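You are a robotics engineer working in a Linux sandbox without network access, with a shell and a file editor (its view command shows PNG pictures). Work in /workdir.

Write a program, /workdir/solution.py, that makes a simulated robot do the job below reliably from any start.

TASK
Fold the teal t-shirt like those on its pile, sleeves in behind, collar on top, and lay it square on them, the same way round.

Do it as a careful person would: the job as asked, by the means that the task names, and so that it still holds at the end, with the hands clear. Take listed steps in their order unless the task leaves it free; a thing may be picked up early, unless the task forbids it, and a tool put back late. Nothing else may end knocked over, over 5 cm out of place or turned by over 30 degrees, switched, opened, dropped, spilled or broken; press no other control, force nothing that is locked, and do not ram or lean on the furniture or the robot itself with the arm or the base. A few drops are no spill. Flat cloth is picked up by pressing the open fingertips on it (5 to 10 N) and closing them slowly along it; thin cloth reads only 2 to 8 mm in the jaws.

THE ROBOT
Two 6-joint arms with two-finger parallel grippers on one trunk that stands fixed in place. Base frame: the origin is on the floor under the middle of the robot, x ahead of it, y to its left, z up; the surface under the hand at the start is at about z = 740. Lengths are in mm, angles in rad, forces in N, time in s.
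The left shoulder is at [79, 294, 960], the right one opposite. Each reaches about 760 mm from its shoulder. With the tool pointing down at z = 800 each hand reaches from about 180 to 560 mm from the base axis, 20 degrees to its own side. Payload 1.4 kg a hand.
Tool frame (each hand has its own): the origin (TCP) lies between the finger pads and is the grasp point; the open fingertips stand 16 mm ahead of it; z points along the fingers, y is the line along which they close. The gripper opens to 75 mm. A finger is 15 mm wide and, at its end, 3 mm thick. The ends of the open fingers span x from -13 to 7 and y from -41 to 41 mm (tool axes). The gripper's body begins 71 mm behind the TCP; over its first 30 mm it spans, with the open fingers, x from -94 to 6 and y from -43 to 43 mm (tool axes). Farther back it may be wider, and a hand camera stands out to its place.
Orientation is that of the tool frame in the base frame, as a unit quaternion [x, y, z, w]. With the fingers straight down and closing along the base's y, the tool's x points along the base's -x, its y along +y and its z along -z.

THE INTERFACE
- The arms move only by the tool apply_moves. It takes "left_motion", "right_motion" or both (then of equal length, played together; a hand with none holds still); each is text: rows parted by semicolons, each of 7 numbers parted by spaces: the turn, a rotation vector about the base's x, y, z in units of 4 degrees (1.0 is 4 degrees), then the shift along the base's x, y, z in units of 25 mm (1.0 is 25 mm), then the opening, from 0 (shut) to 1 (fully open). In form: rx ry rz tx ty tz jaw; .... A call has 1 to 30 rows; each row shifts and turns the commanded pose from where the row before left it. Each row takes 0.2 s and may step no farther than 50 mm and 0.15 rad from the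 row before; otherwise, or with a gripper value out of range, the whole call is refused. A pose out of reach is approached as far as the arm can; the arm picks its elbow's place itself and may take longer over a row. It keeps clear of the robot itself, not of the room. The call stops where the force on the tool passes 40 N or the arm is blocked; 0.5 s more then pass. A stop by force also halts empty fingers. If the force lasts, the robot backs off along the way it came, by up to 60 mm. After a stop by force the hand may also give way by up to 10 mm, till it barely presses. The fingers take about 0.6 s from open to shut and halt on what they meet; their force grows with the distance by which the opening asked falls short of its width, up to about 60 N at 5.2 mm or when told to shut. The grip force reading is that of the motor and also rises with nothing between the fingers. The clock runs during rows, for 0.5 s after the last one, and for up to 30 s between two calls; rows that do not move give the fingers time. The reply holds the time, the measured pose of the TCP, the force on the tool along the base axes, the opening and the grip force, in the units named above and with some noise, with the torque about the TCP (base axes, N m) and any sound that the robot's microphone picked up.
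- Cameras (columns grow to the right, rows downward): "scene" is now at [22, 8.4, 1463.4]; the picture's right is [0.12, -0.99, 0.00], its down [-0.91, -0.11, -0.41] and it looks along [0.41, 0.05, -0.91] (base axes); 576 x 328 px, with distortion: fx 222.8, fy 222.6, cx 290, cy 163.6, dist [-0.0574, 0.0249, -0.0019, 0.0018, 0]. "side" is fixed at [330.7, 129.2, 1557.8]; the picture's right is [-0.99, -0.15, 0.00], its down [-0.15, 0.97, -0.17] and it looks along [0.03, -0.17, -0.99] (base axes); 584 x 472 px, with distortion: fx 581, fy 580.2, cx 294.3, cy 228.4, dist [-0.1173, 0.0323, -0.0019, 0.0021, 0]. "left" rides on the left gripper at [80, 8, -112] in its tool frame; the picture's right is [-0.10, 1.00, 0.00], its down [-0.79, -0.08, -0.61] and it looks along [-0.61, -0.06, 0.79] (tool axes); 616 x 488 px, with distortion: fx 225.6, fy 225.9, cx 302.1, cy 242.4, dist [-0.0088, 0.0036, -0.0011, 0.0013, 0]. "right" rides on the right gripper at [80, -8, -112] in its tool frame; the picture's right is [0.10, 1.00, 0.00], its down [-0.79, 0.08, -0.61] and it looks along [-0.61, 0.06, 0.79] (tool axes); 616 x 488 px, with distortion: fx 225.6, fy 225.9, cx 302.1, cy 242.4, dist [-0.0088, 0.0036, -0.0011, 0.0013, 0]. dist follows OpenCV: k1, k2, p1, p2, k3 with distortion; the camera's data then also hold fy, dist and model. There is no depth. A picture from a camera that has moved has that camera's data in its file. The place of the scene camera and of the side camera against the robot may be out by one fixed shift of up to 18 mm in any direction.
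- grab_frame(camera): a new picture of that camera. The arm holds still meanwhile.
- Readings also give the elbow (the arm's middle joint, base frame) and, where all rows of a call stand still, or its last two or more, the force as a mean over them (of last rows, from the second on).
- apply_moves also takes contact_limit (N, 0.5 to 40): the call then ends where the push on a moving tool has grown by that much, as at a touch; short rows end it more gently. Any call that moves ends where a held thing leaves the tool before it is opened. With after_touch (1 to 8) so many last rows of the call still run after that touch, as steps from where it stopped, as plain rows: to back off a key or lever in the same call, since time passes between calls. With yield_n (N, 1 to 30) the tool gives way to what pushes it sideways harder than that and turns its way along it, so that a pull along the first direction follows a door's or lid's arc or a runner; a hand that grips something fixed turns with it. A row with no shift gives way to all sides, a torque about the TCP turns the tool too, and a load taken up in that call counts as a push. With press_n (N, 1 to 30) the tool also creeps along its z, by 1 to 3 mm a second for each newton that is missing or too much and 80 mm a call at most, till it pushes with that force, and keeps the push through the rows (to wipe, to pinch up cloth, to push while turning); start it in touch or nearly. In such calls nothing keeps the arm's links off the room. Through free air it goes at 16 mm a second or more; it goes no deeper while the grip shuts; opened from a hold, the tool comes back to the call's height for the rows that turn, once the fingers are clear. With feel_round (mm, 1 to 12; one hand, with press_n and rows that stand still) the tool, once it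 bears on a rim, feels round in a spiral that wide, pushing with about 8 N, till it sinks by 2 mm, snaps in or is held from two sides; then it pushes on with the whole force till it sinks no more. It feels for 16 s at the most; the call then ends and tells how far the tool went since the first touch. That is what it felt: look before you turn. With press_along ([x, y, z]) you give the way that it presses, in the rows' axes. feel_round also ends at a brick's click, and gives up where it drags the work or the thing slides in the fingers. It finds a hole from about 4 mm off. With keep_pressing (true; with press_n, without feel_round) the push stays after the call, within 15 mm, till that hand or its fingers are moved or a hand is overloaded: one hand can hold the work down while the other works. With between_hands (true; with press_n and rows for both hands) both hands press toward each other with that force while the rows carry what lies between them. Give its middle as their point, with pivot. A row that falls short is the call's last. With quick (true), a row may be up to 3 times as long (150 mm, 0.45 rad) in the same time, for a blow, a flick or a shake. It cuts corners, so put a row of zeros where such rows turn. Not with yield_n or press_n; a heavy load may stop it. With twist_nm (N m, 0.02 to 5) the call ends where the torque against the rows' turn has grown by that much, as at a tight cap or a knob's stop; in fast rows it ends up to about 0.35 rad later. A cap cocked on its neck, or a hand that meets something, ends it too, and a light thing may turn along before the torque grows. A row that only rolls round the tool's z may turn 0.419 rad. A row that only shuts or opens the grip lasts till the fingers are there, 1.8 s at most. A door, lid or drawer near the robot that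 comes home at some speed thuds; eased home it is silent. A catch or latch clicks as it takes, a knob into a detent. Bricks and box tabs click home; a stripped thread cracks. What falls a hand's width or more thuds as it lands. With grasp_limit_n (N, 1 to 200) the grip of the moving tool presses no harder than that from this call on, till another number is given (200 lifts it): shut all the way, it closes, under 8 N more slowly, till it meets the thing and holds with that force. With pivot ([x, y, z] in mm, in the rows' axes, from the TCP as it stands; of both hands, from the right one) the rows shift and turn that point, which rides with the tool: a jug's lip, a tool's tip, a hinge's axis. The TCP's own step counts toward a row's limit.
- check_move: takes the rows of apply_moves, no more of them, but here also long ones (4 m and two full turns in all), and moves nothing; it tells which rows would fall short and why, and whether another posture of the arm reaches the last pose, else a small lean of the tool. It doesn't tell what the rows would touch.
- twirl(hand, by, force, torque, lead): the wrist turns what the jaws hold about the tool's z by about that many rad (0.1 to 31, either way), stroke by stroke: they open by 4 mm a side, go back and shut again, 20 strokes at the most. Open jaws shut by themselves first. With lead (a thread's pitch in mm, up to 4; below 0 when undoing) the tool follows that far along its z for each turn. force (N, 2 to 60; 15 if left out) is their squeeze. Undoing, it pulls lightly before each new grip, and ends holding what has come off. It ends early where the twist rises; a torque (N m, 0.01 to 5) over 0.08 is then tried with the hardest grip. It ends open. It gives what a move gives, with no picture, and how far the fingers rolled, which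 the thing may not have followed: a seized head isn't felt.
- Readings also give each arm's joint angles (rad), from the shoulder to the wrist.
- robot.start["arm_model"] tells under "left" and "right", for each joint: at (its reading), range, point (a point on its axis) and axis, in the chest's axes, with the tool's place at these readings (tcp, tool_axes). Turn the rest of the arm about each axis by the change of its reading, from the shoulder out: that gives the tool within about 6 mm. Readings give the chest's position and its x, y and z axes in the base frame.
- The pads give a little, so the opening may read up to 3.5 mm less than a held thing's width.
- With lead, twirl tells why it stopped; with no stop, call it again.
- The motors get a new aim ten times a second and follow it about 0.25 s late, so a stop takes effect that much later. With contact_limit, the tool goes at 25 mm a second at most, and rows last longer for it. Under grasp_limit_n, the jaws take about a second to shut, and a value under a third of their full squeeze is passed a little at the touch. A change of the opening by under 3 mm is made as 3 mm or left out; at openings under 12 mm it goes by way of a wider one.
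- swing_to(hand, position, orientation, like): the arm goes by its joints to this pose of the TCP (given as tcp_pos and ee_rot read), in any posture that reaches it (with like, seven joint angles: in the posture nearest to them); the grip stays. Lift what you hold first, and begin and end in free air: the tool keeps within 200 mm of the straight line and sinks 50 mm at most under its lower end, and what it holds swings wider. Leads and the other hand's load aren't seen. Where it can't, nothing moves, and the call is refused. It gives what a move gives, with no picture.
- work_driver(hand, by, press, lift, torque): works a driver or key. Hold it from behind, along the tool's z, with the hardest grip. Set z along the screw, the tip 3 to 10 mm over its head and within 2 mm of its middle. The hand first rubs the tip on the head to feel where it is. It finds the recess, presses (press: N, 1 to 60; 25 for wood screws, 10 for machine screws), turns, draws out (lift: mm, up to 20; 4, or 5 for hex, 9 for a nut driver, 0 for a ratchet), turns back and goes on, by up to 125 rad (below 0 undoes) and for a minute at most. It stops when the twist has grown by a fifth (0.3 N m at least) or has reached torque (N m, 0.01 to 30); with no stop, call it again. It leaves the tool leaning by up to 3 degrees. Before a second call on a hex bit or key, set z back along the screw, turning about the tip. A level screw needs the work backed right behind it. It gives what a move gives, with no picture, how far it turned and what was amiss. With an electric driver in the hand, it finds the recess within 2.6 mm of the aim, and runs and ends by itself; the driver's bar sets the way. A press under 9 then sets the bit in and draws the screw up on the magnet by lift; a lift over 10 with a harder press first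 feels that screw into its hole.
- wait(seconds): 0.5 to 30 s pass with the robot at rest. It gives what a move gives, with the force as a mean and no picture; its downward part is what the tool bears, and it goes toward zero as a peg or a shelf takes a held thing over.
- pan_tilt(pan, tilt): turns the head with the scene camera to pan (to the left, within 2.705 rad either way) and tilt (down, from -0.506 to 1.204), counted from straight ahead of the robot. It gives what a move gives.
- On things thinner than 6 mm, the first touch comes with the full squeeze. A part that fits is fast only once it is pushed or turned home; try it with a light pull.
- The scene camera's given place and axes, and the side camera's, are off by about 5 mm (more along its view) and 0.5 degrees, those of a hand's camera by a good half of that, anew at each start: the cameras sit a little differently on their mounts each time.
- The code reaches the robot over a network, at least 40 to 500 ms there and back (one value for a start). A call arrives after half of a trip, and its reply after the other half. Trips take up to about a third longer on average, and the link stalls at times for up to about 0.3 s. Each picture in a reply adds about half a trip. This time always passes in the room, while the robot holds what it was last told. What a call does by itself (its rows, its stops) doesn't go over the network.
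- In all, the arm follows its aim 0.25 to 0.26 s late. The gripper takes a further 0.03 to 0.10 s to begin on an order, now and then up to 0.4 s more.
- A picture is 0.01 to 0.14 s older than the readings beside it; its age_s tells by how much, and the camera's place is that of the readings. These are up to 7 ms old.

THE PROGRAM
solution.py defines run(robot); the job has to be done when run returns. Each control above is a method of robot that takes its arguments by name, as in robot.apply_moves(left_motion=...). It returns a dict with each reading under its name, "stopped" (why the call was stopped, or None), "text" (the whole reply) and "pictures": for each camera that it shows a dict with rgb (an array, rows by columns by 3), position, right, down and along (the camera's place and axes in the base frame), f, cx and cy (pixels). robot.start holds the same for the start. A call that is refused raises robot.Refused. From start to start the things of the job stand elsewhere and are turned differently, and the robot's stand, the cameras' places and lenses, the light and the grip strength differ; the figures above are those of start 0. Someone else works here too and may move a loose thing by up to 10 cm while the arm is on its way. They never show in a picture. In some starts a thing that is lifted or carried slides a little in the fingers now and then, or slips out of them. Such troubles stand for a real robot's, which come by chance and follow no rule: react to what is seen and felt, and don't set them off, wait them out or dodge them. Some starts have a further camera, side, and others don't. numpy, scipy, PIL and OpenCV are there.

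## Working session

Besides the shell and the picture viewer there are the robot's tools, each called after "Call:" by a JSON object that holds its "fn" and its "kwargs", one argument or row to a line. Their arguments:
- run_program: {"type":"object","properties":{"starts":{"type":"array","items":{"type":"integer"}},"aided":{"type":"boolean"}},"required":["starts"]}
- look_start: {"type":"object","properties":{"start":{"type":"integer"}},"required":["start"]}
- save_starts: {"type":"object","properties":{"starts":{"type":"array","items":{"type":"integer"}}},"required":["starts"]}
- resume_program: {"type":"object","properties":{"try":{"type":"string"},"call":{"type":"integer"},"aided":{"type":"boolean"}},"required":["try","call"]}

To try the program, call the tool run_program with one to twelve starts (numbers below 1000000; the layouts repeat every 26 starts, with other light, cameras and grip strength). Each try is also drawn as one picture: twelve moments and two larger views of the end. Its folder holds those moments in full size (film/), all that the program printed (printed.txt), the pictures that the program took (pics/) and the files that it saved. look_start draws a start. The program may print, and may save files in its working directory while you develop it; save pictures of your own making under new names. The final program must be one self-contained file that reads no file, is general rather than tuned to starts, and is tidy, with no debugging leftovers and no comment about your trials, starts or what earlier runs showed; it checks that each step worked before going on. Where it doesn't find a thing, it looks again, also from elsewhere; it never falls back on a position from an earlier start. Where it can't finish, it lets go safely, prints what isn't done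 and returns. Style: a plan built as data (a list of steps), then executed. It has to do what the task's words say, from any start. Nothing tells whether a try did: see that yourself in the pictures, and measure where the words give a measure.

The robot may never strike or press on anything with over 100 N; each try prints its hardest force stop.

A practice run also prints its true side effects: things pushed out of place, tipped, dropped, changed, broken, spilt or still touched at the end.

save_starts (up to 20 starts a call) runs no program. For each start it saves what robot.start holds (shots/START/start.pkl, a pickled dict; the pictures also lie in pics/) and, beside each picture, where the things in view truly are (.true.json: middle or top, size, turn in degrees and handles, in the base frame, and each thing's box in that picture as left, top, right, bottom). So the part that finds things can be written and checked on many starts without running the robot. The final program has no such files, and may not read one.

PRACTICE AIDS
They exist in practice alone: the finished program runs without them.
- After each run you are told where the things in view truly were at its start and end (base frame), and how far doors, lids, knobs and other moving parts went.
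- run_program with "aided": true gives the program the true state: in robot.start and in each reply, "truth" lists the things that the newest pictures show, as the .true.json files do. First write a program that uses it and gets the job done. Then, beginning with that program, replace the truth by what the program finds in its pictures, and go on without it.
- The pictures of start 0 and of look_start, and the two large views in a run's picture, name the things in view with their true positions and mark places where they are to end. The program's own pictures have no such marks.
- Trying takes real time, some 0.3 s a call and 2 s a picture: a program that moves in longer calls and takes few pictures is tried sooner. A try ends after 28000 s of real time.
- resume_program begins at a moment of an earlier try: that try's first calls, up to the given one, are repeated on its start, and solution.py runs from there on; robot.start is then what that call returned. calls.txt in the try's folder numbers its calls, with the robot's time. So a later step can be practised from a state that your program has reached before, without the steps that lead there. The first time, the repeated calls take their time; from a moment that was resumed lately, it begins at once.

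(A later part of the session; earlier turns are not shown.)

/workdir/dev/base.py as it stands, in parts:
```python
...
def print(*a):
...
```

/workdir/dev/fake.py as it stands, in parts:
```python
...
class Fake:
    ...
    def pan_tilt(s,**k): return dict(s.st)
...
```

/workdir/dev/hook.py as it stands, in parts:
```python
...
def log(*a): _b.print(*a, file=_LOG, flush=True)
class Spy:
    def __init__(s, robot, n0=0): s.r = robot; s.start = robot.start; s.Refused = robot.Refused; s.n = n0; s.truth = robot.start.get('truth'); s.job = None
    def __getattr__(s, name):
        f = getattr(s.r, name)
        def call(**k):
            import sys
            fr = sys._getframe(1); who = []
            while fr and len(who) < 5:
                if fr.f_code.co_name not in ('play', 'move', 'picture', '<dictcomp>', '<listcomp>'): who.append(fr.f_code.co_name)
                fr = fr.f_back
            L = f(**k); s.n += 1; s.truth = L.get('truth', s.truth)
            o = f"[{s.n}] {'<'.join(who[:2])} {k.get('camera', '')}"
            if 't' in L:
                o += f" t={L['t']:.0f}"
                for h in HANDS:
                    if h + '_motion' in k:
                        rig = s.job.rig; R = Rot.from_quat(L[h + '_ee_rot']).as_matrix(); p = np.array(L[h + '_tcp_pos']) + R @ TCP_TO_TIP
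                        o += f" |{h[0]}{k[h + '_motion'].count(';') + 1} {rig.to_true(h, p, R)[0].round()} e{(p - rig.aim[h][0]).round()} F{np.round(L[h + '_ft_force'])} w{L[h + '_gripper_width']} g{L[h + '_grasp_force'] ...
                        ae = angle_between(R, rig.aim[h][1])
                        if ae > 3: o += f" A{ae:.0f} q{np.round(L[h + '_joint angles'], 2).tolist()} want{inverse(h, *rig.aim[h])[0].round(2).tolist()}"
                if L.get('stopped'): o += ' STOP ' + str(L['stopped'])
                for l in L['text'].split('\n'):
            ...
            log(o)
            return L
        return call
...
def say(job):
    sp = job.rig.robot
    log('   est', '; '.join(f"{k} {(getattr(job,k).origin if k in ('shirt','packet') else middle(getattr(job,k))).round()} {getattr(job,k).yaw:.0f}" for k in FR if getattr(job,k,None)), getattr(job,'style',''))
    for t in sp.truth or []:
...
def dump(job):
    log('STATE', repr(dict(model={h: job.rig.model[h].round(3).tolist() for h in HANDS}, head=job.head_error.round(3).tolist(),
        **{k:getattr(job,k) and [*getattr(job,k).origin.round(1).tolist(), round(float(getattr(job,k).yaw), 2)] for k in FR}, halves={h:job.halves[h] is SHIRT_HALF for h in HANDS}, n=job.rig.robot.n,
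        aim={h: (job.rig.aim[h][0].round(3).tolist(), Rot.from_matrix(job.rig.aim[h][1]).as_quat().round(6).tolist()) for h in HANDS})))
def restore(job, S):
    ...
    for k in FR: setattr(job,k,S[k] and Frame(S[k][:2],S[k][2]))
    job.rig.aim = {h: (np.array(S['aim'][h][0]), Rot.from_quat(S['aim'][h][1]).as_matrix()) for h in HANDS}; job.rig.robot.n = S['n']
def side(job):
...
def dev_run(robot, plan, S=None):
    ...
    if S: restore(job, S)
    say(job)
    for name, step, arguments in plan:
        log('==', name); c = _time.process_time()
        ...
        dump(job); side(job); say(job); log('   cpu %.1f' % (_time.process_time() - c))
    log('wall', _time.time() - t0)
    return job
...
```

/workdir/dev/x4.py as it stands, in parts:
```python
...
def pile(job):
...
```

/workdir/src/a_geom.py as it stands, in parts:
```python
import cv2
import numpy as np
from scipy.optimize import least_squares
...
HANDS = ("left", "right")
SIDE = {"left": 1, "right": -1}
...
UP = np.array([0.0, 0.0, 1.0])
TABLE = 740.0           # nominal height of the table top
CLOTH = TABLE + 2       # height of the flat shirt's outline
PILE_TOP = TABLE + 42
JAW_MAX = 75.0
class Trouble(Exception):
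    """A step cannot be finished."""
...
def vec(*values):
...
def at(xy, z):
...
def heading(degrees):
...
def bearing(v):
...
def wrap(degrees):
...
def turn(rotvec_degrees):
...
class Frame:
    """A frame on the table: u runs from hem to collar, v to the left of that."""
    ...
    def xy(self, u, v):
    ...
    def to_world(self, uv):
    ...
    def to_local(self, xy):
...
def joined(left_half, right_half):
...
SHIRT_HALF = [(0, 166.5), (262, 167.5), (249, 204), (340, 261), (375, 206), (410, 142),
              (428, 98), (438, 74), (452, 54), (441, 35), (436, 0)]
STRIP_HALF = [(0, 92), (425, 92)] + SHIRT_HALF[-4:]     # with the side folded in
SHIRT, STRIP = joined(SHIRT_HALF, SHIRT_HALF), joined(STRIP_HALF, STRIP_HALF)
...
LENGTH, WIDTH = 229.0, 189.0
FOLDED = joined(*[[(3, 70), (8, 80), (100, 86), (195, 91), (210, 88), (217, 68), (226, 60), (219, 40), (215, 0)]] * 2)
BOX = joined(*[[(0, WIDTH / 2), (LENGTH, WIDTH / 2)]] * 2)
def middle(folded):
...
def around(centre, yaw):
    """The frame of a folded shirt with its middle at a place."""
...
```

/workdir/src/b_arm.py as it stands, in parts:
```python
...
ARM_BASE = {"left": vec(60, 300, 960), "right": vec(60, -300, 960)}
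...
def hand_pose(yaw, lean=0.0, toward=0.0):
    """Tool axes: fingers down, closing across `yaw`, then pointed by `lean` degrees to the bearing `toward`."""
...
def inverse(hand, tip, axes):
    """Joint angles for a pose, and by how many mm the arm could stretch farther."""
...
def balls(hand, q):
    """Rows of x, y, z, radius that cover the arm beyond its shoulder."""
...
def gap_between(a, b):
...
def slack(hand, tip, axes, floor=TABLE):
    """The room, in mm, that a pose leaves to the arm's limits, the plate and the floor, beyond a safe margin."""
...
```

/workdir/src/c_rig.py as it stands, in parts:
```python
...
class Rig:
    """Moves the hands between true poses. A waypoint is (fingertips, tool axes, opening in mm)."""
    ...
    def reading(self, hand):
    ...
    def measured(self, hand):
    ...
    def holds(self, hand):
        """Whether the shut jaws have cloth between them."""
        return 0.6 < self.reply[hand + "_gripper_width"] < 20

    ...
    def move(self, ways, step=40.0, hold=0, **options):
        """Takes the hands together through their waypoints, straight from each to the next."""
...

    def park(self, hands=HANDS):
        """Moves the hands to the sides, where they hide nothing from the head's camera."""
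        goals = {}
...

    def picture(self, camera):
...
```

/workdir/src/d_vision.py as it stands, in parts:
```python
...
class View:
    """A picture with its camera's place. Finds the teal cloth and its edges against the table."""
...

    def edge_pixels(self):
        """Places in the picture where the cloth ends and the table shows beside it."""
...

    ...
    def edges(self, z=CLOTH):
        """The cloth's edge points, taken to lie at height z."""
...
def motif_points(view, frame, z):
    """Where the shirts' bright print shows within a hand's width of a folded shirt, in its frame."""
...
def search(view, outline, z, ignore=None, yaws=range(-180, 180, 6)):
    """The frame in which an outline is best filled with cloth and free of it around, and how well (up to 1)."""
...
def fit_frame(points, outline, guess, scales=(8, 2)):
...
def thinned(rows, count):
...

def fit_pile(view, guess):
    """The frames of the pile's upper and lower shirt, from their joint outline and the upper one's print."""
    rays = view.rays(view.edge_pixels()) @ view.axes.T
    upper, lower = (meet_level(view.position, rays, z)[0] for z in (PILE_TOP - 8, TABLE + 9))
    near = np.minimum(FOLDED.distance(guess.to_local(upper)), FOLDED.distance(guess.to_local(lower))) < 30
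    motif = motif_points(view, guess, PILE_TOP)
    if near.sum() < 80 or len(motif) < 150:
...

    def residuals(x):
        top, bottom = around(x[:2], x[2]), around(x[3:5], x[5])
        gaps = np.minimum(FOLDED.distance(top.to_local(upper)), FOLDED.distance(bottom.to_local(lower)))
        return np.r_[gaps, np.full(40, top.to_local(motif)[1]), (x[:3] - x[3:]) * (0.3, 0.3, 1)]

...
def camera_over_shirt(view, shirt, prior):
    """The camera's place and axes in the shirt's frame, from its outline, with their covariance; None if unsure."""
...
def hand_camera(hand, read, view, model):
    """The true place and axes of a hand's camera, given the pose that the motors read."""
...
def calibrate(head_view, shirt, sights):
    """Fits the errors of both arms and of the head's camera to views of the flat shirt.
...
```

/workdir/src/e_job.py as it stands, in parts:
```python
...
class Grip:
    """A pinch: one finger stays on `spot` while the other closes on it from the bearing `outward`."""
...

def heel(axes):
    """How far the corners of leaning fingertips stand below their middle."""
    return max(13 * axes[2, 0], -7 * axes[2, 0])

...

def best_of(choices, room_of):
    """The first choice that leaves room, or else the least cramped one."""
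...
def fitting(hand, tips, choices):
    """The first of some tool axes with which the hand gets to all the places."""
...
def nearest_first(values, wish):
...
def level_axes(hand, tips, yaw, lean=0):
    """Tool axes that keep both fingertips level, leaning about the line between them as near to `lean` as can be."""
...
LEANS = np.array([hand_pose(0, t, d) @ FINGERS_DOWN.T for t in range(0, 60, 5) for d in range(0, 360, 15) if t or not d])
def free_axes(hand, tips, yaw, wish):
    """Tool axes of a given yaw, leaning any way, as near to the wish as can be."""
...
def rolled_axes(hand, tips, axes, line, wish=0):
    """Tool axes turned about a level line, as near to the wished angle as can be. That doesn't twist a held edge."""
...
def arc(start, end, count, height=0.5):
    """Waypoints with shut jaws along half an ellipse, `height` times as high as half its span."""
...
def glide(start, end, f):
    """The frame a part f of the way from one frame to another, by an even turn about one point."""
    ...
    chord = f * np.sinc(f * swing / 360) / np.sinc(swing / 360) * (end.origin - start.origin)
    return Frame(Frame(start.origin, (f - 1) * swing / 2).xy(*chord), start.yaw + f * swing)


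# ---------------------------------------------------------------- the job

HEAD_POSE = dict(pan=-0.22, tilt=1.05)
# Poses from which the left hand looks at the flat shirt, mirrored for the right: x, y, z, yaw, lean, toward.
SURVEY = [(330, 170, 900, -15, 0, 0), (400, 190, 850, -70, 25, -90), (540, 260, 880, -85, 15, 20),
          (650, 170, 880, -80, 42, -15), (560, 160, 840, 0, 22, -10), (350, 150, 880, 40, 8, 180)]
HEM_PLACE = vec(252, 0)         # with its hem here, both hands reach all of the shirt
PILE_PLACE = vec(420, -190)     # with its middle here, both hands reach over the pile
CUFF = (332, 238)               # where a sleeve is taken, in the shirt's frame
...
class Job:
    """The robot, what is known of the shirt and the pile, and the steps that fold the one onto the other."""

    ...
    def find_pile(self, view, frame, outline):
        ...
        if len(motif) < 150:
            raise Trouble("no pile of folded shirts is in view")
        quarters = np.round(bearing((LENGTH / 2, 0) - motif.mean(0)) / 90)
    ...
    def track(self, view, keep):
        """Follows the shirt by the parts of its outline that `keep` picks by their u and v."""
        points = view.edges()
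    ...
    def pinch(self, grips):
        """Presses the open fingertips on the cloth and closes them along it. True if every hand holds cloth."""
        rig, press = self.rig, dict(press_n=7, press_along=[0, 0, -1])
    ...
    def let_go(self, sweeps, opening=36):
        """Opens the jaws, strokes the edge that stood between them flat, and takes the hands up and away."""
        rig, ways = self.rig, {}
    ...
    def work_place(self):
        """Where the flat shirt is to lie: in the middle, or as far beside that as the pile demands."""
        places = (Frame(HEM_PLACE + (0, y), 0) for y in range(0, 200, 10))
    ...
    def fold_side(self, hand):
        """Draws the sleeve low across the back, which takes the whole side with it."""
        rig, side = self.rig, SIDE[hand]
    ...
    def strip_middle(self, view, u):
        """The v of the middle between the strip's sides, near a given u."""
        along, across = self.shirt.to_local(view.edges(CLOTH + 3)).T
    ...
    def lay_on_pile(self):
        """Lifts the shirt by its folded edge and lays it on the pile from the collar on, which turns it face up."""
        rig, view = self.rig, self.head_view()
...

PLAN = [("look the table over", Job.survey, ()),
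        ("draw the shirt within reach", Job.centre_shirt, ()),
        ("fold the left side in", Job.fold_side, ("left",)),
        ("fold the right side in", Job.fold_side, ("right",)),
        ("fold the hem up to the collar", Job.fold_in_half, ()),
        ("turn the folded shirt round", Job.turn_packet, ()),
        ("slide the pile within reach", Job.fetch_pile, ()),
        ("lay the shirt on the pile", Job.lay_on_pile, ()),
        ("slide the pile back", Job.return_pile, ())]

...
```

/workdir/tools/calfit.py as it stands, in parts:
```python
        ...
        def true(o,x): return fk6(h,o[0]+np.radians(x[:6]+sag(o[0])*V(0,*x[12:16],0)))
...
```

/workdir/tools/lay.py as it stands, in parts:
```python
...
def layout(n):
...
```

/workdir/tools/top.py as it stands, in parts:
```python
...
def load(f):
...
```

View /workdir/view/a.png

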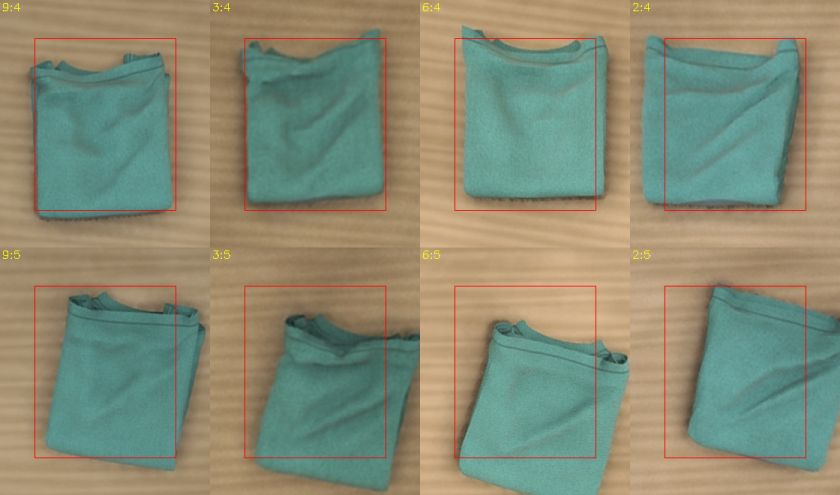

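```bash
cd /workdir && cp src/e_job.py dev/old2_e_job.py && python3 - <<'E'
s=open('src/e_job.py').read()
head=s[:s.index('# ---------------------------------------------------------------- the job')]
head=head.replace('''

def heel(axes):''','''
    def deeper(self, by):
        return Grip(self.spot - by * self.outward, bearing(self.outward), self.axes, self.opening, self.z)


def heel(axes):''',1)
head=head.replace('''def best_of(choices, room_of):''','''def room_along(ways):
    return min(slack(hand, *waypoint[:2]) for hand, way in ways.items() for waypoint in way)


def best_of(choices, room_of):''')
head=head.replace('''    return Frame(Frame(start.origin, (f - 1) * swing / 2).xy(*chord), start.yaw + f * swing)
''','''    return Frame(Frame(start.origin, (f - 1) * swing / 2).xy(*chord), start.yaw + f * swing)


def apart(a, b):
    """How far the middles of two folded shirts lie apart, and by how many degrees they differ."""
    return np.linalg.norm(middle(a) - middle(b)), abs(wrap(a.yaw - b.yaw))


def clearance(outline, frame, pile):
    return BOX.distance(pile.to_local(frame.to_world(outline.points[::10]))).min()
''')
open('src/e_carry.py','w').write(head.rstrip()+'\n')
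E
rm src/e_job.py
cat > src/f_routes.py <<'E'


# ---------------------------------------------------------------- routes

CUFF = (332, 238)               # where a sleeve is taken, in the shirt's frame
SLEEVE_REST = (350, -52)        # and where it is let go
HEM_REST = 380                  # the u at which the hem is let go
DIAGONAL = 40                   # degrees between a folded shirt's side and its diagonal
HITCH = 36                      # from a corner, along the diagonal, to where it is held
TRAIL = 165                     # from there to the point about which the dragged shirt swings
TURNING_POINT = vec(345, 95)    # turned about this point, the folded shirt ends within reach of both hands
# The way of the folded edge as the shirt is turned over onto the pile: u in the pile's frame, height, roll.
FLIP = [(325, 135, 0), (290, 140, 0), (230, 150, 0), (170, 150, 0), (105, 120, 10), (40, 64, 20)]


def side_grip(hand, shirt, u, v, opening=36, lean=0):
    """A pinch across the flat shirt's left or right edge."""
    spot = shirt.xy(u, SIDE[hand] * v)
    outside = spot + SIDE[hand] * opening / 2 * shirt.v
    axes = level_axes(hand, [at(spot, TABLE), at(outside, TABLE + 90)], shirt.yaw, lean)
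    return Grip(spot, shirt.yaw + SIDE[hand] * 90, axes, opening)


def end_grip(hand, spot, yaw, outward, opening, z):
    """One of two pinches across an edge that faces toward the robot or away from it. The hands lean apart."""
    tips = [at(spot + opening / 2 * heading(outward), TABLE + height) for height in (0, 70)]
    return Grip(spot, outward, level_axes(hand, tips, yaw - SIDE[hand] * 90, 25), opening, z)


def drag_route(start, goal):
    """Grips at both sides of the flat shirt, ahead of its middle, and the ways on which they draw it to a goal."""
    def grip(hand, frame, spot):
        return side_grip(hand, frame, *spot, 46, 25)

    leading = 230 + 4 * (goal.xy(240, 0) - start.xy(240, 0)) @ start.u
    spots = sorted([(326, 226)] + [(u, 135) for u in range(30, 231, 40)], key=lambda spot: abs(spot[0] - leading))
    u, v = best_of(spots, lambda spot: room_along({h: [grip(h, f, spot).waypoint(0) for f in (start, goal)] for h in HANDS}))
    ways = {h: [] for h in HANDS}
    for f in np.linspace(0, 1, 7):
        frame = glide(start, goal, f)
        for hand, side in SIDE.items():
            axes = grip(hand, frame, (u, v)).axes
            ways[hand].append((at(frame.xy(u, side * (v + 2)), TABLE + 10 + heel(axes)), axes, 0))
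    return {h: grip(h, start, (u, v)) for h in HANDS}, ways


def tow(diagonal, corners):
    """The places of the held corner and the diagonal's bearings, as the folded shirt follows it like a trailer."""
    path = [(diagonal.xy(HITCH, 0), diagonal.yaw)]
    for corner in corners:
        start = path[-1][0]
        for place in np.linspace(start, corner, int(np.linalg.norm(corner - start) / 18) + 2)[1:]:
            hitch, yaw = path[-1]
            if (place - hitch) @ heading(yaw) > 6:      # cloth can't be pushed
                return path
            path.append((place, yaw + wrap(bearing(hitch + TRAIL * heading(yaw) - place) - yaw)))
    return path


def turning_route(packet):
    """The left hand's grip at a corner of the folded edge, the way that turns the shirt round, and its frames on it."""
    def axle(path):
        return path[-1][0] + TRAIL * heading(path[-1][1])

    hand = "left"
    diagonal = Frame(packet.xy(0, WIDTH / 2), wrap(packet.yaw + 90) - 90 - DIAGONAL)
    spot = diagonal.xy(HITCH + 6, 0)
    axes = level_axes(hand, [at(spot, TABLE), at(diagonal.xy(15, 0), TABLE + 70)], diagonal.yaw + 90)
    bends = [[vec(248, y)] for y in range(0, 130, 20)] + [[]]
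    paths = [tow(diagonal, bend + [vec(248, y)]) for bend in bends for y in range(200, 270, 15)] + [tow(diagonal, [])]
    path = min(paths, key=lambda path: np.linalg.norm((axle(path) - TURNING_POINT) * (2, 1)))
    centre, first, last = axle(path), path[-1][1], -180 - DIAGONAL
    path += [(centre - TRAIL * heading(yaw), yaw) for yaw in np.linspace(first, last, int(abs(last - first) / 6) + 2)[1:]]
    way, frames = [], []
    for hitch, yaw in path:
        tip, radial = at(hitch, TABLE + 22), bearing(hitch - ARM_BASE[hand][:2])
        roll = np.clip(yaw + 90, radial - 106, radial + 106)
        way.append((tip, fitting(hand, [tip], (hand_pose(roll, t, radial) for t in nearest_first(range(-30, 50, 3), 0))), 0))
        frames.append(Frame(Frame(hitch - HITCH * heading(yaw), yaw + DIAGONAL).xy(0, -WIDTH / 2), yaw + DIAGONAL))
    return Grip(spot, diagonal.yaw + 180, axes, 54, TABLE + 4), way, frames


def edge_grips(packet):
    """Both hands' grips at the folded edge, when that faces away from the robot."""
    yaw = wrap(packet.yaw + 180)
    return {h: end_grip(h, packet.xy(34, -side * 68), yaw, yaw, 54, TABLE + 4) for h, side in SIDE.items()}


def edge_ways(grips, stations):
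    """The ways of two hands that hold an edge. A station is (frame of the edge, height, roll about the edge)."""
    ways = {h: [] for h in HANDS}
    for frame, height, roll in stations:
        for hand, side in SIDE.items():
            tip = at(frame.xy(0, side * 69), TABLE + height)
            axes = turn((frame.yaw - bearing(grips[hand].outward)) * UP) @ grips[hand].axes
            ways[hand].append((tip, rolled_axes(hand, [tip], axes, frame.v, roll), 0))
    return ways


def flip_stations(packet, pile):
    """Stations that lift the folded edge and bring it beyond the pile, and those that draw it back over the pile.

    The collar end stays on the table meanwhile, so that its weight keeps the folds shut."""
    back = [(Frame(pile.xy(u, 0), pile.yaw), height, roll) for u, height, roll in FLIP]
    beyond, height, _ = back[0]
    start = Frame(packet.xy(30, 0), wrap(packet.yaw + 180))
    beside = Frame(beyond.xy(0, beyond.to_local(start.origin)[1]), pile.yaw)
    out = [(start, 30, 0), (glide(start, beside, 0.5), 85, 0)]
    return out + [(glide(beside, beyond, f), height, 0) for f in np.linspace(0, 1, 5)], back


def flip_room(packet, pile):
    out, back = flip_stations(packet, pile)
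    return room_along(edge_ways(edge_grips(packet), [out[2], back[0], back[-1]]))


def push_offset(start, goal):
    """Toward which side a push must go to take a folded shirt to a goal, and how far from the side's middle."""
    du, dv = start.to_local(middle(glide(start, goal, 0.01))) - (LENGTH / 2, 0)
    way, swing = (1 if dv > 0 else -1), np.radians(wrap(goal.yaw - start.yaw)) * 0.01
    return way, (6400 * way * swing - WIDTH / 2 * du) / max(abs(dv), 1e-6)


PUSH_POSES = [(22, 0), (22, 6), (14, 0), (14, 6), (22, 12), (14, 12), (6, 0), (6, 6), (14, 18), (6, 12), (6, 18),
              (6, 24), (0, 30)]


def push_route(start, goal, part=1.0):
    """The right hand's way to push the lowest shirt's side with both fingertips, leaning clear of what lies on it."""
    way, offset = push_offset(start, goal)
    u = LENGTH / 2 + np.clip(offset, -62, 62)

    def waypoint(frame, back, up, lean, tilt):
        axes = turn(-tilt * at(frame.v, 0)) @ hand_pose(frame.yaw - way * 90, lean, frame.yaw + way * 90)
        opening = 12 / max(abs(axes[2, 1]), 12 / JAW_MAX)       # the higher fingertip must meet the same shirt
        z = TABLE + 9 + heel(axes) + opening / 2 * abs(axes[2, 1]) + up
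        return at(frame.xy(u, -way * (WIDTH / 2 + 6 + back)), z), axes, opening

    stations = [(0, 32, 75), (0, 32, 0)] + [(f, 0, 0) for f in np.linspace(0, part, 7)] + [(part, 32, 0), (part, 32, 100)]
    return [best_of((waypoint(glide(start, goal, f), back, up, *pose) for pose in PUSH_POSES),
                    lambda w: slack("right", *w[:2])) for f, back, up in stations]
E
cat > src/g_job.py <<'E'


# ---------------------------------------------------------------- the job

HEAD_POSES = [dict(pan=-0.22, tilt=1.05), dict(pan=-0.6, tilt=1.0), dict(pan=0.15, tilt=1.0), dict(pan=-0.22, tilt=0.8)]
# Poses from which the left hand looks at the flat shirt, mirrored for the right: x, y, z, yaw, lean, toward.
SURVEY = [(330, 170, 900, -15, 0, 0), (400, 190, 850, -70, 25, -90), (540, 260, 880, -85, 15, 20),
          (650, 170, 880, -80, 42, -15), (560, 160, 840, 0, 22, -10), (350, 150, 880, 40, 8, 180)]
HEM_PLACE = vec(252, 0)         # with its hem here, both hands reach all of the shirt


class Job:
    """The robot, what is known of the shirt and the pile, and the steps that fold the one onto the other."""

    def __init__(self, robot):
        self.rig = Rig(robot)
        self.head_pose, self.head_error = None, np.zeros(6)
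        self.view = None                    # the picture on which the present move is planned
        self.shirt = self.packet = None     # the shirt's frame before and after it is folded in half
        self.halves = {"left": SHIRT_HALF, "right": SHIRT_HALF}
        self.pile = self.base = None        # the frames of the pile's upper and lower shirt
        self.home = None                    # where the lower one lay before it was slid
        self.calibrated = self.laid = False

    # ------------------------------------------------------------ looking

    def head_view(self):
        view = View(self.rig.picture("scene"))
        view.position, view.axes = view.position + self.head_error[:3], turn(self.head_error[3:]) @ view.axes
        return view

    def hand_view(self, hand):
        view = View(self.rig.picture(hand))
        view.position, view.axes = hand_camera(hand, self.rig.reading(hand), view, self.rig.model[hand])
        return view

    def look(self, *finders):
        """Runs the finders on a new picture, and on pictures with the head turned elsewhere if they fail."""
        for pose in HEAD_POSES:
            if pose is not self.head_pose:
                self.rig.reply, self.head_pose = self.rig.robot.pan_tilt(**pose), pose
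            self.view = self.head_view()
            try:
                return [find(self.view) for find in finders]
            except Trouble:
                if pose is HEAD_POSES[-1]:
                    raise

    def check_unmoved(self):
        if self.head_view().cloth_on(self.view.wood) > 60:
            raise Trouble("something has been moved")

    def outline(self):
        return joined(self.halves["left"], self.halves["right"])

    def on_pile(self, places):
        return self.pile is not None and np.linalg.norm(places - middle(self.pile), axis=-1) < 140

    def find_shirt(self, view):
        """Finds the shirt before it is folded in half, and tells how well its outline matches."""
        yaws = self.shirt.yaw + np.arange(-30, 31, 3) if self.shirt else range(-180, 180, 6)
        found, match = search(view, self.outline(), CLOTH + 2, self.on_pile, yaws)
        if match < 0.45:
            raise Trouble("the shirt is not in view")
        self.shirt = found
        self.track(view, lambda u, v: u > -50)
        return match

    def track(self, view, keep):
        """Follows the shirt by the parts of its outline that `keep` picks by their u and v."""
        points = view.edges()
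        local = self.shirt.to_local(points)
        points = points[keep(*local.T) & (np.abs(self.outline().distance(local)) < 45)]
        if len(points) > 40:
            self.shirt = fit_frame(thinned(points, 300), self.outline(), self.shirt, (20, 5, 2))

    def find_packet(self, view):
        found, match = search(view, BOX, TABLE + 12, self.on_pile, self.packet.yaw + np.arange(-40, 41, 5))
        if match < 0.55:
            raise Trouble("the folded shirt is not in view")
        points = view.edges(TABLE + 8)
        local = found.to_local(points)
        self.packet = fit_frame(points[(np.abs(BOX.distance(local)) < 30) & (local[:, 0] < 190)], BOX, found, (10, 4))

    def find_pile(self, view):
        """Finds the pile anywhere but under the shirt. Its print lies toward the folded edge."""
        frame, outline = (self.packet, BOX) if self.packet else (self.shirt, self.outline())

        def covered(places):
            return outline.distance(frame.to_local(places.reshape(-1, 2))).reshape(places.shape[:2]) < 12

        top = PILE_TOP + 14 * self.laid
        found = search(view, BOX, (TABLE + top) / 2, None if self.laid else covered, range(-90, 90, 5))[0]
        motif = motif_points(view, found, top)
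        if len(motif) < 150:
            raise Trouble("no pile of folded shirts is in view")
        quarters = np.round(bearing((LENGTH / 2, 0) - motif.mean(0)) / 90)
        self.pile, self.base = fit_pile(view, around(middle(found), wrap(found.yaw + 90 * quarters)), top)

    def survey(self):
        """Finds the shirt and the pile, and measures the errors of the arms and cameras against the flat shirt."""
        rig = self.rig
        rig.park()
        self.shirt = self.pile = None
        self.look(self.find_shirt, self.find_pile)
        sights = []
        for x, y, z, yaw, lean, toward in SURVEY:
            rig.swing({h: (vec(x, s * y, z), hand_pose(s * yaw, lean, s * toward), JAW_MAX) for h, s in SIDE.items()}, hold=1)
            for hand in HANDS:
                view = View(rig.picture(hand))
                seen = camera_over_shirt(view, self.shirt, (20, 4))
                if seen:
                    sights.append((hand, rig.reading(hand), view, seen))
        rig.park()
        self.check_unmoved()
        if min(sum(sight[0] == hand for sight in sights) for hand in HANDS) < 2:
            raise Trouble("the hands' cameras don't make out the shirt")
        rig.model, self.head_error, self.shirt = calibrate(self.view, self.shirt, sights)
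        self.calibrated = True

    def is_surveyed(self):
        return self.calibrated

    # ------------------------------------------------------------ taking hold and letting go

    def approach(self, goals):
        if room_along({h: [goal] for h, goal in goals.items()}) < -14:
            raise Trouble("the cloth is out of reach")
        self.rig.swing(goals, hold=1)
        self.check_unmoved()

    def pinch(self, grips):
        """Presses the open fingertips on the cloth and closes them along it."""
        rig, press = self.rig, dict(press_n=7, press_along=[0, 0, -1])
        rig.move({h: [g.waypoint(32)] for h, g in grips.items()})
        rig.move({h: [g.waypoint(9)] for h, g in grips.items()}, step=12)
        for _ in range(4):
            rig.play({h: [(*rig.aim[h], g.opening)] * 4 for h, g in grips.items()}, **press)
            if all(rig.push(h) > 3 for h in grips):
                break
        rows = {}
        for hand, grip in grips.items():
            tip, axes = rig.aim[hand]
            rows[hand] = [(tip - at(grip.outward, 0) * (grip.opening - max(opening, 4)) / 2, axes, opening)
                          for opening in (*np.linspace(grip.opening, 14, 5)[1:], 0, 0, 0, 0)]
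        rig.play(rows, **press)
        for hand in grips:
            rig.aim[hand][0][2] = rig.reading(hand)[0][2] - 1.5      # pressing has moved the aim

    def take(self, grips):
        """Pinches till every hand holds cloth; a hand that has missed tries again farther in."""
        for depth in (0, 10, 20):
            self.pinch({h: g.deeper(depth) for h, g in grips.items()})
            grips = {h: g for h, g in grips.items() if not self.rig.holds(h)}
            if not grips:
                return
            self.rig.move({h: [(self.rig.pose(h)[0] + 20 * UP, g.axes, 0)] for h, g in grips.items()})
        raise Trouble("the fingers get no hold of the cloth")

    def carry(self, ways, step):
        """Takes the held cloth along the ways. If a hand loses it or is stopped, the cloth is laid back."""
        rig = self.rig
        ways = {h: [(*rig.pose(h), 0)] + way for h, way in ways.items()}
        arrived = rig.move({h: way[1:] for h, way in ways.items()}, step=step)
        holding = [h for h in ways if rig.holds(h)]
        if arrived and len(holding) == len(ways):
            return
        if holding:
            passed = rig.progress(holding[0], ways[holding[0]])
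            rig.move({h: [(tip + 6 * UP, axes, 0) for tip, axes, _ in way[passed::-1]] for h, way in ways.items()}, step=step)
        raise Trouble("the cloth has slipped from the fingers" if len(holding) < len(ways) else "the arm was stopped")

    def let_go(self, sweeps, opening=36):
        """Opens the jaws, strokes the edge that stood between them flat, and takes the hands up and away."""
        rig, ways = self.rig, {}
        rig.move({h: [(*rig.pose(h), opening)] for h in sweeps})
        for hand, sweep in sweeps.items():
            tip, axes = rig.pose(hand)
            tips = [tip + at(sweep, z) for z in (2, 32, 85)]
            leans = LEANS @ axes
            ways[hand] = [(t, fitting(hand, [t], leans), opening) for t in tips]
        rig.move(ways, step=16)
        rig.park(sweeps)

    def withdraw(self):
        """Sets down what the hands still hold and takes them out of the way."""
        rig, ways = self.rig, {}
        for hand in filter(rig.holds, HANDS):
            tip, axes = rig.pose(hand)
            rest = (PILE_TOP if self.on_pile(tip[:2]) else TABLE) + 30
            ways[hand] = [(at(tip, min(tip[2], rest)), axes, 0)]
        if ways:
            rig.move(ways, step=16)
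        low = [h for h in HANDS if rig.pose(h)[0][2] < TABLE + 130]
        if low:
            self.let_go({h: vec(0, 0) for h in low})
        rig.park()

    # ------------------------------------------------------------ bringing the shirt within reach

    def work_place(self):
        """Where the flat shirt is to lie: in the middle, or as far beside that as the pile demands."""
        places = (Frame(HEM_PLACE + (0, y), 0) for y in range(0, 200, 10))
        return best_of(places, lambda place: clearance(SHIRT, place, self.pile) - 50)

    def is_centred(self):
        self.look(self.find_shirt, self.find_pile)
        du, dv = self.work_place().to_local(self.shirt.xy(240, 0)) - (240, 0)
        return -18 < du < 25 and abs(dv) < 35 and abs(wrap(self.shirt.yaw)) < 8 and clearance(SHIRT, self.shirt, self.pile) > 25

    def centre_shirt(self):
        goal = self.work_place()
        grips, ways = drag_route(self.shirt, goal)
        self.approach({h: g.waypoint(70) for h, g in grips.items()})
        self.take(grips)
        self.carry(ways, 14)
        self.shirt = goal
        self.let_go({h: side * 32 * goal.v for h, side in SIDE.items()}, 30)

    # ------------------------------------------------------------ folding

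    def overhang(self, hand):
        """Points of the cloth's edge, in the shirt's frame, that lie well beyond the line of a side's fold."""
        points = self.view.edges()
        local = self.shirt.to_local(points[~self.on_pile(points)])
        out = SIDE[hand] * local[:, 1]
        return local[(out > 128) & (out < 275) & (np.abs(local[:, 0] - 220) < 230)]

    def side_is_in(self, hand):
        def find(view):
            matches = []
            for self.halves[hand] in (SHIRT_HALF, STRIP_HALF):
                matches.append(search(view, self.outline(), CLOTH + 2, self.on_pile, self.shirt.yaw + np.arange(-20, 21, 4))[1])
            self.halves[hand] = (SHIRT_HALF, STRIP_HALF)[np.argmax(matches)]
            self.find_shirt(view)

        self.look(find)
        return len(self.overhang(hand)) < 12

    def fold_side(self, hand):
        """Draws the sleeve low across the back, which takes the whole side with it."""
        side, spot, rest = SIDE[hand], CUFF, SLEEVE_REST
        overhang = self.overhang(hand) * (1, side)
        farthest = overhang[np.argmax(overhang[:, 1])]
        flat = self.halves[hand] is SHIRT_HALF and farthest[1] > CUFF[1]
        if not flat:        # only a part still lies outside: that is laid over the fold's line
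            spot = farthest - (0, 18)
            rest = (spot[0], 180 - spot[1])
        self.approach({hand: side_grip(hand, self.shirt, *spot).waypoint(90)})
        if flat:
            self.track(self.hand_view(hand), lambda u, v: (side * v > 0) & (u > 100))
        shirt = self.shirt
        self.take({hand: side_grip(hand, shirt, *spot)})
        target = at(shirt.xy(rest[0], side * rest[1]), TABLE + 14)
        axes = free_axes(hand, [target], shirt.yaw, hand_pose(shirt.yaw, 30, shirt.yaw + side * 90))
        self.carry({hand: arc(self.rig.pose(hand), (target, axes), 14)}, 40)
        self.let_go({hand: -side * 36 * shirt.v}, 16)

    def strip_middle(self, u):
        """The v of the middle between the strip's sides, near a given u."""
        along, across = self.shirt.to_local(self.view.edges(CLOTH + 3)).T
        sides = [across[(np.abs(along - u) < 30) & (np.abs(s * across - 92) < 35)] for s in (1, -1)]
        return np.mean([np.median(side) for side in sides]) if all(map(len, sides)) else 0.0

    def is_halved(self):
        def find(view):
            yaws = self.shirt.yaw + np.arange(-20, 21, 4)
            found, match = search(view, BOX, TABLE + 12, self.on_pile, yaws)
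            if match > search(view, STRIP, CLOTH + 2, self.on_pile, yaws)[1]:
                self.packet = found
                self.find_packet(view)
            else:
                self.find_shirt(view)

        self.look(find)
        return self.packet is not None

    def fold_in_half(self):
        shirt, ways = self.shirt, {}
        hem, shoulders = self.strip_middle(40), self.strip_middle(385)
        grips = {h: end_grip(h, shirt.xy(26, hem + side * 70), shirt.yaw, shirt.yaw + 180, 40, TABLE + 3)
                 for h, side in SIDE.items()}
        self.approach({h: g.waypoint(70) for h, g in grips.items()})
        self.take(grips)
        for hand, side in SIDE.items():
            target = at(shirt.xy(HEM_REST, shoulders + side * 71), TABLE + 26)
            axes = rolled_axes(hand, [target, target + at(36 * shirt.u, 0)], grips[hand].axes, shirt.v)
            ways[hand] = arc(self.rig.pose(hand), (target, axes), 20)
        self.carry(ways, 40)
        self.let_go({h: 36 * shirt.u for h in HANDS})

    # ------------------------------------------------------------ turning the folded shirt round

    def is_turned(self):
        self.look(self.find_packet)
        return abs(wrap(self.packet.yaw + 180)) < 25

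    def turn_packet(self):
        """Drags the folded shirt by a corner till its folded edge faces away from the robot."""
        rig = self.rig
        grip, way, frames = turning_route(self.packet)
        self.approach({"left": grip.waypoint(70)})
        self.take({"left": grip})
        rig.move({"left": way}, step=22)
        self.packet = frames[rig.progress("left", way)]
        self.let_go({"left": -30 * heading(self.packet.yaw - DIAGONAL)})

    # ------------------------------------------------------------ sliding the pile

    def push_pile(self, goal):
        """Pushes the pile toward a goal: all the way with both fingertips spread, else a part of it."""
        rig, hand = self.rig, "right"
        routes = [push_route(self.base, goal, part) for part in (1, 0.8, 0.6, 0.4)]
        if routes[0][2][2] < 50:
            routes = routes[-1:]
        route = best_of(routes, lambda route: room_along({hand: route}) + 10)
        self.approach({hand: route[0]})
        pushed = rig.move({hand: route[1:2]}, step=20) and rig.move({hand: route[2:-2]}, step=12)
        if pushed:
            rig.move({hand: route[-2:]}, step=25)
        else:
            tip, axes = rig.pose(hand)
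            rig.move({hand: [(tip + route[1][0] - route[2][0] + z * UP, axes, rig.opening[hand]) for z in (8, 100)]}, step=25)
        rig.park([hand])

    def pile_is_near(self):
        self.look(self.find_packet, self.find_pile)
        self.home = self.home or self.base
        return flip_room(self.packet, self.pile) > -6

    def fetch_pile(self):
        """Slides the pile up beside the folded shirt, to the place easiest to push it to that both hands reach."""
        def beside(x, yaw):
            places = (around(vec(x, y), yaw) for y in np.arange(middle(self.packet)[1] - 200, -300, -5))
            return best_of(places, lambda place: clearance(BOX, self.packet, place) - 30)

        def effort(goal):
            return abs(push_offset(self.base, goal)[1]) + 2 * abs(goal.yaw - 3) + 0.25 * abs(middle(goal)[0] - 400)

        goals = sorted((beside(x, yaw) for x in range(350, 471, 15) for yaw in range(-9, 16, 6)), key=effort)
        self.push_pile(best_of(goals, lambda goal: flip_room(self.packet, around(middle(goal) + (20, -10), goal.yaw))))

    def pile_is_home(self):
        self.look(self.find_pile)
        distance, degrees = apart(self.base, self.home)
        return distance < 25 and degrees < 20

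    def return_pile(self):
        goals = (around(middle(self.home), self.home.yaw + a) for a in nearest_first(range(-15, 16, 5), 0))
        self.push_pile(best_of(goals, lambda goal: room_along({"right": push_route(self.base, goal)}) + 6))

    # ------------------------------------------------------------ laying the shirt on the pile

    def is_laid(self):
        return self.laid

    def lay_on_pile(self):
        """Lifts the shirt by its folded edge and lays it on the pile from the collar on, which turns it face up."""
        grips = edge_grips(self.packet)
        out, back = (edge_ways(grips, stations) for stations in flip_stations(self.packet, self.pile))
        self.approach({h: g.waypoint(70) for h, g in grips.items()})
        self.take(grips)
        self.carry(out, 16)
        self.head_view()
        self.rig.move(back, step=14)
        self.laid = True
        self.let_go({h: -33 * self.pile.u for h in HANDS})


# ---------------------------------------------------------------- the plan

Step = namedtuple("Step", "name is_done act arguments tries")

PLAN = [Step("look the table over", Job.is_surveyed, Job.survey, (), 3),
        Step("draw the shirt within reach", Job.is_centred, Job.centre_shirt, (), 4),
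        Step("fold the left side in", Job.side_is_in, Job.fold_side, ("left",), 4),
        Step("fold the right side in", Job.side_is_in, Job.fold_side, ("right",), 4),
        Step("fold the hem up to the collar", Job.is_halved, Job.fold_in_half, (), 4),
        Step("turn the folded shirt round", Job.is_turned, Job.turn_packet, (), 4),
        Step("slide the pile within reach", Job.pile_is_near, Job.fetch_pile, (), 6),
        Step("lay the shirt on the pile", Job.is_laid, Job.lay_on_pile, (), 3),
        Step("slide the pile back", Job.pile_is_home, Job.return_pile, (), 6)]


def carry_out(job, step):
    """Looks whether a step is done and acts if it isn't, over and over. False when its tries are used up."""
    for left in range(step.tries, -1, -1):
        try:
            if step.is_done(job, *step.arguments):
                return True
            if left:
                step.act(job, *step.arguments)
        except (Trouble, job.rig.robot.Refused) as trouble:
            print(f"{step.name}: {trouble}")
            job.withdraw()
    return False


def run(robot):
    job = Job(robot)
    for number, step in enumerate(PLAN):
        if not carry_out(job, step):
            print("Not done: " + "; ".join(s.name for s in PLAN[number:]))
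            return
E
python3 - <<'E'
s=open('/workdir/src/a_geom.py').read()
s=s.replace("import cv2\n","from collections import namedtuple\n\nimport cv2\n",1)
open('/workdir/src/a_geom.py','w').write(s)
s=open('/workdir/src/c_rig.py').read()
s=s.replace('''return 0.6 < self.reply[hand + "_gripper_width"] < 20''','''return self.opening[hand] == 0 and self.reply[hand + "_gripper_width"] > 0.6''')
s=s.replace('''    def park(self''','''    def progress(self, hand, way):
        """The number of the waypoint to which the hand is nearest."""
        tip = self.measured(hand)[0]
        return int(np.argmin([np.linalg.norm(waypoint[0] - tip) for waypoint in way]))

    def park(self''')
open('/workdir/src/c_rig.py','w').write(s)
s=open('/workdir/src/d_vision.py').read()
s=s.replace('''    def edge_pixels(self):''','''    def cloth_on(self, mask):
        """How many pixels well inside a mask show cloth."""
        return int(np.sum((self.teal > 0) & (cv2.erode(mask.astype(np.uint8), np.ones((5, 5))) > 0)))

    def edge_pixels(self):''')
s=s.replace("def fit_pile(view, guess):","def fit_pile(view, guess, top):").replace("for z in (PILE_TOP - 8, TABLE + 9))","for z in (top - 8, TABLE + 9))").replace("motif_points(view, guess, PILE_TOP)","motif_points(view, guess, top)")
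s=s.replace('''        top, bottom = around(x[:2], x[2]), around(x[3:5], x[5])
        gaps = np.minimum(FOLDED.distance(top.to_local(upper)), FOLDED.distance(bottom.to_local(lower)))
        return np.r_[gaps, np.full(40, top.to_local(motif)[1]), (x[:3] - x[3:]) * (0.3, 0.3, 1)]''','''        above, below = around(x[:2], x[2]), around(x[3:5], x[5])
        gaps = np.minimum(FOLDED.distance(above.to_local(upper)), FOLDED.distance(below.to_local(lower)))
        return np.r_[gaps, np.full(40, above.to_local(motif)[1]), (x[:3] - x[3:]) * (0.3, 0.3, 1)]''')
open('/workdir/src/d_vision.py','w').write(s)
s=open('/workdir/dev/hook.py').read()
a=s.index("    for name, step, arguments in plan:"); b=s.index("    log('wall'")
s=s[:a]+'''    for step in plan:
        log('==', step.name); c = _time.process_time()
        def done(job, *a, f=step.is_done):
            r = f(job, *a); log('   done?', r); say(job); return r
        try: ok = carry_out(job, step._replace(is_done=done))
        except Exception as e:
            import traceback; log(traceback.format_exc()); _b.print('BUG', step.name, repr(e)[:100]); break
        dump(job); side(job); say(job); log('   cpu %.1f' % (_time.process_time() - c))
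        if not ok: log('FAILED'); _b.print('FAILED', step.name); break
'''+s[b:]
s=s.replace("class Spy:","def print(*a): log('PRINT', *a); _b.print(*a)\nclass Spy:")
s=s.replace(", getattr(job,'style',''))",")")
s=s.replace("n=job.rig.robot.n,","n=job.rig.robot.n, laid=job.laid,")
s=s.replace("; job.rig.robot.n = S['n']","; job.rig.robot.n = S['n']; job.calibrated = True; job.head_pose = HEAD_POSES[0]; job.laid = S.get('laid', False)")
open('/workdir/dev/hook.py','w').write(s)
E
cat > tools/dry.py <<'E'
"""kinematic dry run with ideal vision: least slack and arm gap per step"""
exec(open('/workdir/tools/lay.py').read())
exec(open('/workdir/dev/fake.py').read().split("if __name__")[0])
import os
PILES={0:(520,-360,-25),13:(518,-539,5),18:(420,-540,15),20:(546,-430,-28)}
def true_pile(n):
    if n in PILES: return around(vec(*PILES[n][:2]),PILES[n][2])
    T=[t for c in ('scene','side') if os.path.exists(f'/workdir/shots/{n}/pics/000_{c}.true.json') for t in json.load(open(f'/workdir/shots/{n}/pics/000_{c}.true.json'))['things'] if t['name'].startswith('folded')]
    return around(vec(*T[0]['centre'][:2]),T[0]['yaw']+90)
def one(n):
    R=Fake(n); job=Job(R); rig=job.rig; rig.park(); job.shirt=layout(n); job.pile=job.base=true_pile(n)
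    for k in ('head_view','hand_view','look','track','check_unmoved'): setattr(job,k,lambda *a:None)
    job.strip_middle=lambda *a:0; job.overhang=lambda h:np.array([[340,SIDE[h]*261.]])
    play=rig.play; rec=[]; note=[]
    def spy(rows,**o):
        cur=dict(rig.aim)
        for i in range(len(next(iter(rows.values())))):
            for h in rows: cur[h]=rows[h][i][:2]
            rec.append((min(slack(h,*cur[h]) for h in rows),gap_between(*[balls(h,inverse(h,*cur[h])[0]) for h in HANDS])))
        return play(rows,**o)
    rig.play=spy; o=f'{n:2d}'
    pp=job.push_pile
    def push(goal):
        mv=rig.move; W=[]
        def m(w,**k):
            if k.get('step')==12: W.extend(w['right'])
            return mv(w,**k)
        rig.move=m; pp(goal); rig.move=mv
        part=min((1,.8,.6,.4),key=lambda p:np.linalg.norm(push_route(job.base,goal,p)[-3][0]-W[-1][0]))
        note.append('(%d %d %d|p%.1f o%d w%d)'%(*middle(goal),goal.yaw,part,push_offset(job.base,goal)[1],min(w[2] for w in W)))
        job.pile=job.base=glide(job.base,goal,part)
    job.push_pile=push
    for k,st in enumerate(PLAN[1:],1):
        rec.clear(); note.clear()
        try:
            if k in (1,6,8):
                for _ in range(4):
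                    if st.is_done(job): break
                    st.act(job)
            else: st.act(job,*st.arguments)
        except Trouble as e: o+=" TR"
        if k==3: job.shirt=Frame(job.shirt.origin+(18,10),3)
        if k==4: job.packet=Frame(job.shirt.xy(223,0),3)
        if k==5: note.append('%d %d'%tuple(job.packet.origin))
        m=np.min(rec,0) if rec else (99,99); o+=f' |{m[0]:.0f} {m[1]:.0f} '+''.join(note)
    return o
if __name__=='__main__':
    from multiprocessing import Pool
    for o in Pool().imap(one,list(map(int,sys.argv[1:] or range(26)))): print(o)
E
nproc; time python3 tools/dry.py
```

```text
2
 0 |99 99  |4 397  |0 313  |3 60  |0 283 496 60 |7 564 (440 -164 3|p1.0 o79 w75) |0 72  |1 307 (520 -360 -25|p1.0 o-44 w75)
 1 |99 99  |-5 392  |1 290  |1 62  |0 333 497 60 |-5 555 (350 -164 3|p0.4 o-22 w38)(350 -164 3|p1.0 o-22 w75) |-2 57  |-0 246 (403 -489 21|p1.0 o-1 w75)
 2 |27 147  |-4 402  |-4 352  |1 61  |0 315 500 62 |-8 556 (365 -162 3|p0.4 o-3 w24)(365 -162 3|p1.0 o-3 w75) |0 62  |12 251 (441 -503 15|p1.0 o-9 w75)
 3 |27 338  |-4 402  |-4 352  |1 61  |0 315 500 62 |6 554 (350 -162 3|p1.0 o-18 w75) |-2 57  |12 249 (382 -457 23|p1.0 o3 w75)
 4 |27 146  |-4 402  |-4 352  |1 61  |0 315 500 62 |4 555 (350 -162 3|p1.0 o-3 w75) |-2 57  |12 249 (352 -499 2|p1.0 o3 w75)
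 5 |27 338  |-4 402  |-4 352  |1 61  |0 315 500 62 |3 561 (440 -162 3|p1.0 o21 w75) |0 72  |1 313 (457 -447 -14|p1.0 o-7 w75)
 6 |27 338  |-4 420  |-7 302  |0 63  |0 283 503 65 |25 560 (455 -159 3|p1.0 o9 w75) |1 72  |0 314 (424 -302 -19|p1.0 o24 w75)
 7 |1 137  |-4 402  |-4 352  |1 61  |0 315 500 62 |2 562 (440 -162 3|p1.0 o43 w75) |0 72  |3 307 (498 -426 -18|p1.0 o-24 w75)
 8 |99 99  |1 379  |-5 356  |2 63  |1 298 500 63 |1 558 (380 -161 3|p1.0 o0 w75) |0 65  |10 255 (456 -390 23|p1.0 o-18 w75)
 9 |99 99  |0 403  |0 333  |2 63  |0 283 499 62 |25 561 (440 -162 3|p1.0 o27 w75) |0 72  |1 316 (423 -406 -27|p1.0 o0 w75)
10 |27 338  |-4 402  |-4 352  |1 61  |0 315 500 62 |1 561 (440 -162 3|p0.4 o34 w38)(440 -162 3|p1.0 o34 w75) |0 72  |4 307 (508 -469 -12|p1.0 o-23 w75)
11 |27 338  |-4 402  |-4 352  |1 61  |0 315 500 62 |3 553 (350 -162 3|p1.0 o-30 w75) |-2 57  |5 261 (325 -495 18|p1.0 o19 w75)
12 |27 338  |-4 402  |-4 352  |1 61  |0 315 500 62 |0 561 (410 -162 3|p0.4 o31 w38)(440 -162 3|p1.0 o19 w75) |0 72  |3 312 (463 -567 -18|p1.0 o-11 w75)
13 |-1 137  |-4 402  |-4 352  |1 61  |0 315 500 62 TR |99 99  |-94 -12  |99 99 
14 |27 338  |-4 402  |-4 352  |1 61  |0 315 500 62 |2 555 (350 -162 3|p1.0 o-14 w75) |-2 57  |12 245 (397 -492 18|p1.0 o-1 w75)
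15 |8 338  |-4 402  |-4 352  |1 61  |0 315 500 62 |13 561 (440 -162 3|p1.0 o11 w75) |0 72  |9 311 (427 -409 -14|p1.0 o3 w75)
16 |27 146  |-4 402  |-4 352  |1 61  |0 315 500 62 |0 559 (395 -162 3|p1.0 o-2 w57) |0 72  |4 298 (391 -522 0|p1.0 o4 w75)
17 |27 153  |-4 402  |-4 352  |1 61  |0 315 500 62 |0 560 (425 -162 3|p1.0 o3 w75) |0 72  |5 313 (381 -488 -15|p1.0 o9 w75)
18 |7 141  |-4 402  |-4 352  |1 61  |0 315 500 62 |-10 557 (380 -162 3|p0.4 o-8 w24)(365 -162 3|p1.0 o-2 w75) |0 62  |10 254 (420 -540 10|p1.0 o-5 w75)
19 |20 146  |-4 402  |-4 352  |1 61  |0 315 500 62 |8 556 (350 -162 3|p1.0 o0 w75) |-2 57  |18 237 (403 -380 16|p1.0 o-13 w75)
20 |0 139  |-4 402  |-4 352  |1 61  |0 315 500 62 |1 563 (440 -162 3|p1.0 o78 w57) |0 72  |4 304 (546 -430 -28|p1.0 o-49 w57)
21 |27 154  |-4 402  |-4 352  |1 61  |0 315 500 62 |25 561 (440 -162 3|p1.0 o7 w75) |0 72  |0 315 (397 -353 -21|p1.0 o19 w75)
22 |27 154  |-0 381  |1 301  |1 61  |0 298 497 60 |3 561 (440 -164 3|p1.0 o0 w75) |0 72  |5 316 (460 -399 5|p1.0 o-2 w75)
23 |11 141  |-4 402  |-4 352  |1 61  |0 315 500 62 |-10 561 (440 -162 3|p0.4 o11 w24)(440 -162 3|p1.0 o11 w75) |0 72  |0 309 (523 -467 10|p1.0 o-17 w75)
24 |27 338  |-4 402  |-4 352  |1 61  |0 315 500 62 |13 555 (350 -162 3|p1.0 o-1 w75) |-2 57  |13 247 (360 -378 4|p1.0 o0 w75)
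25 |27 338  |-4 402  |-4 352  |1 61  |0 315 500 62 |25 561 (440 -162 3|p1.0 o25 w75) |0 72  |3 314 (428 -429 -25|p1.0 o-2 w75)
real	0m22.526s
user	0m42.820s
sys	0m0.230s
```

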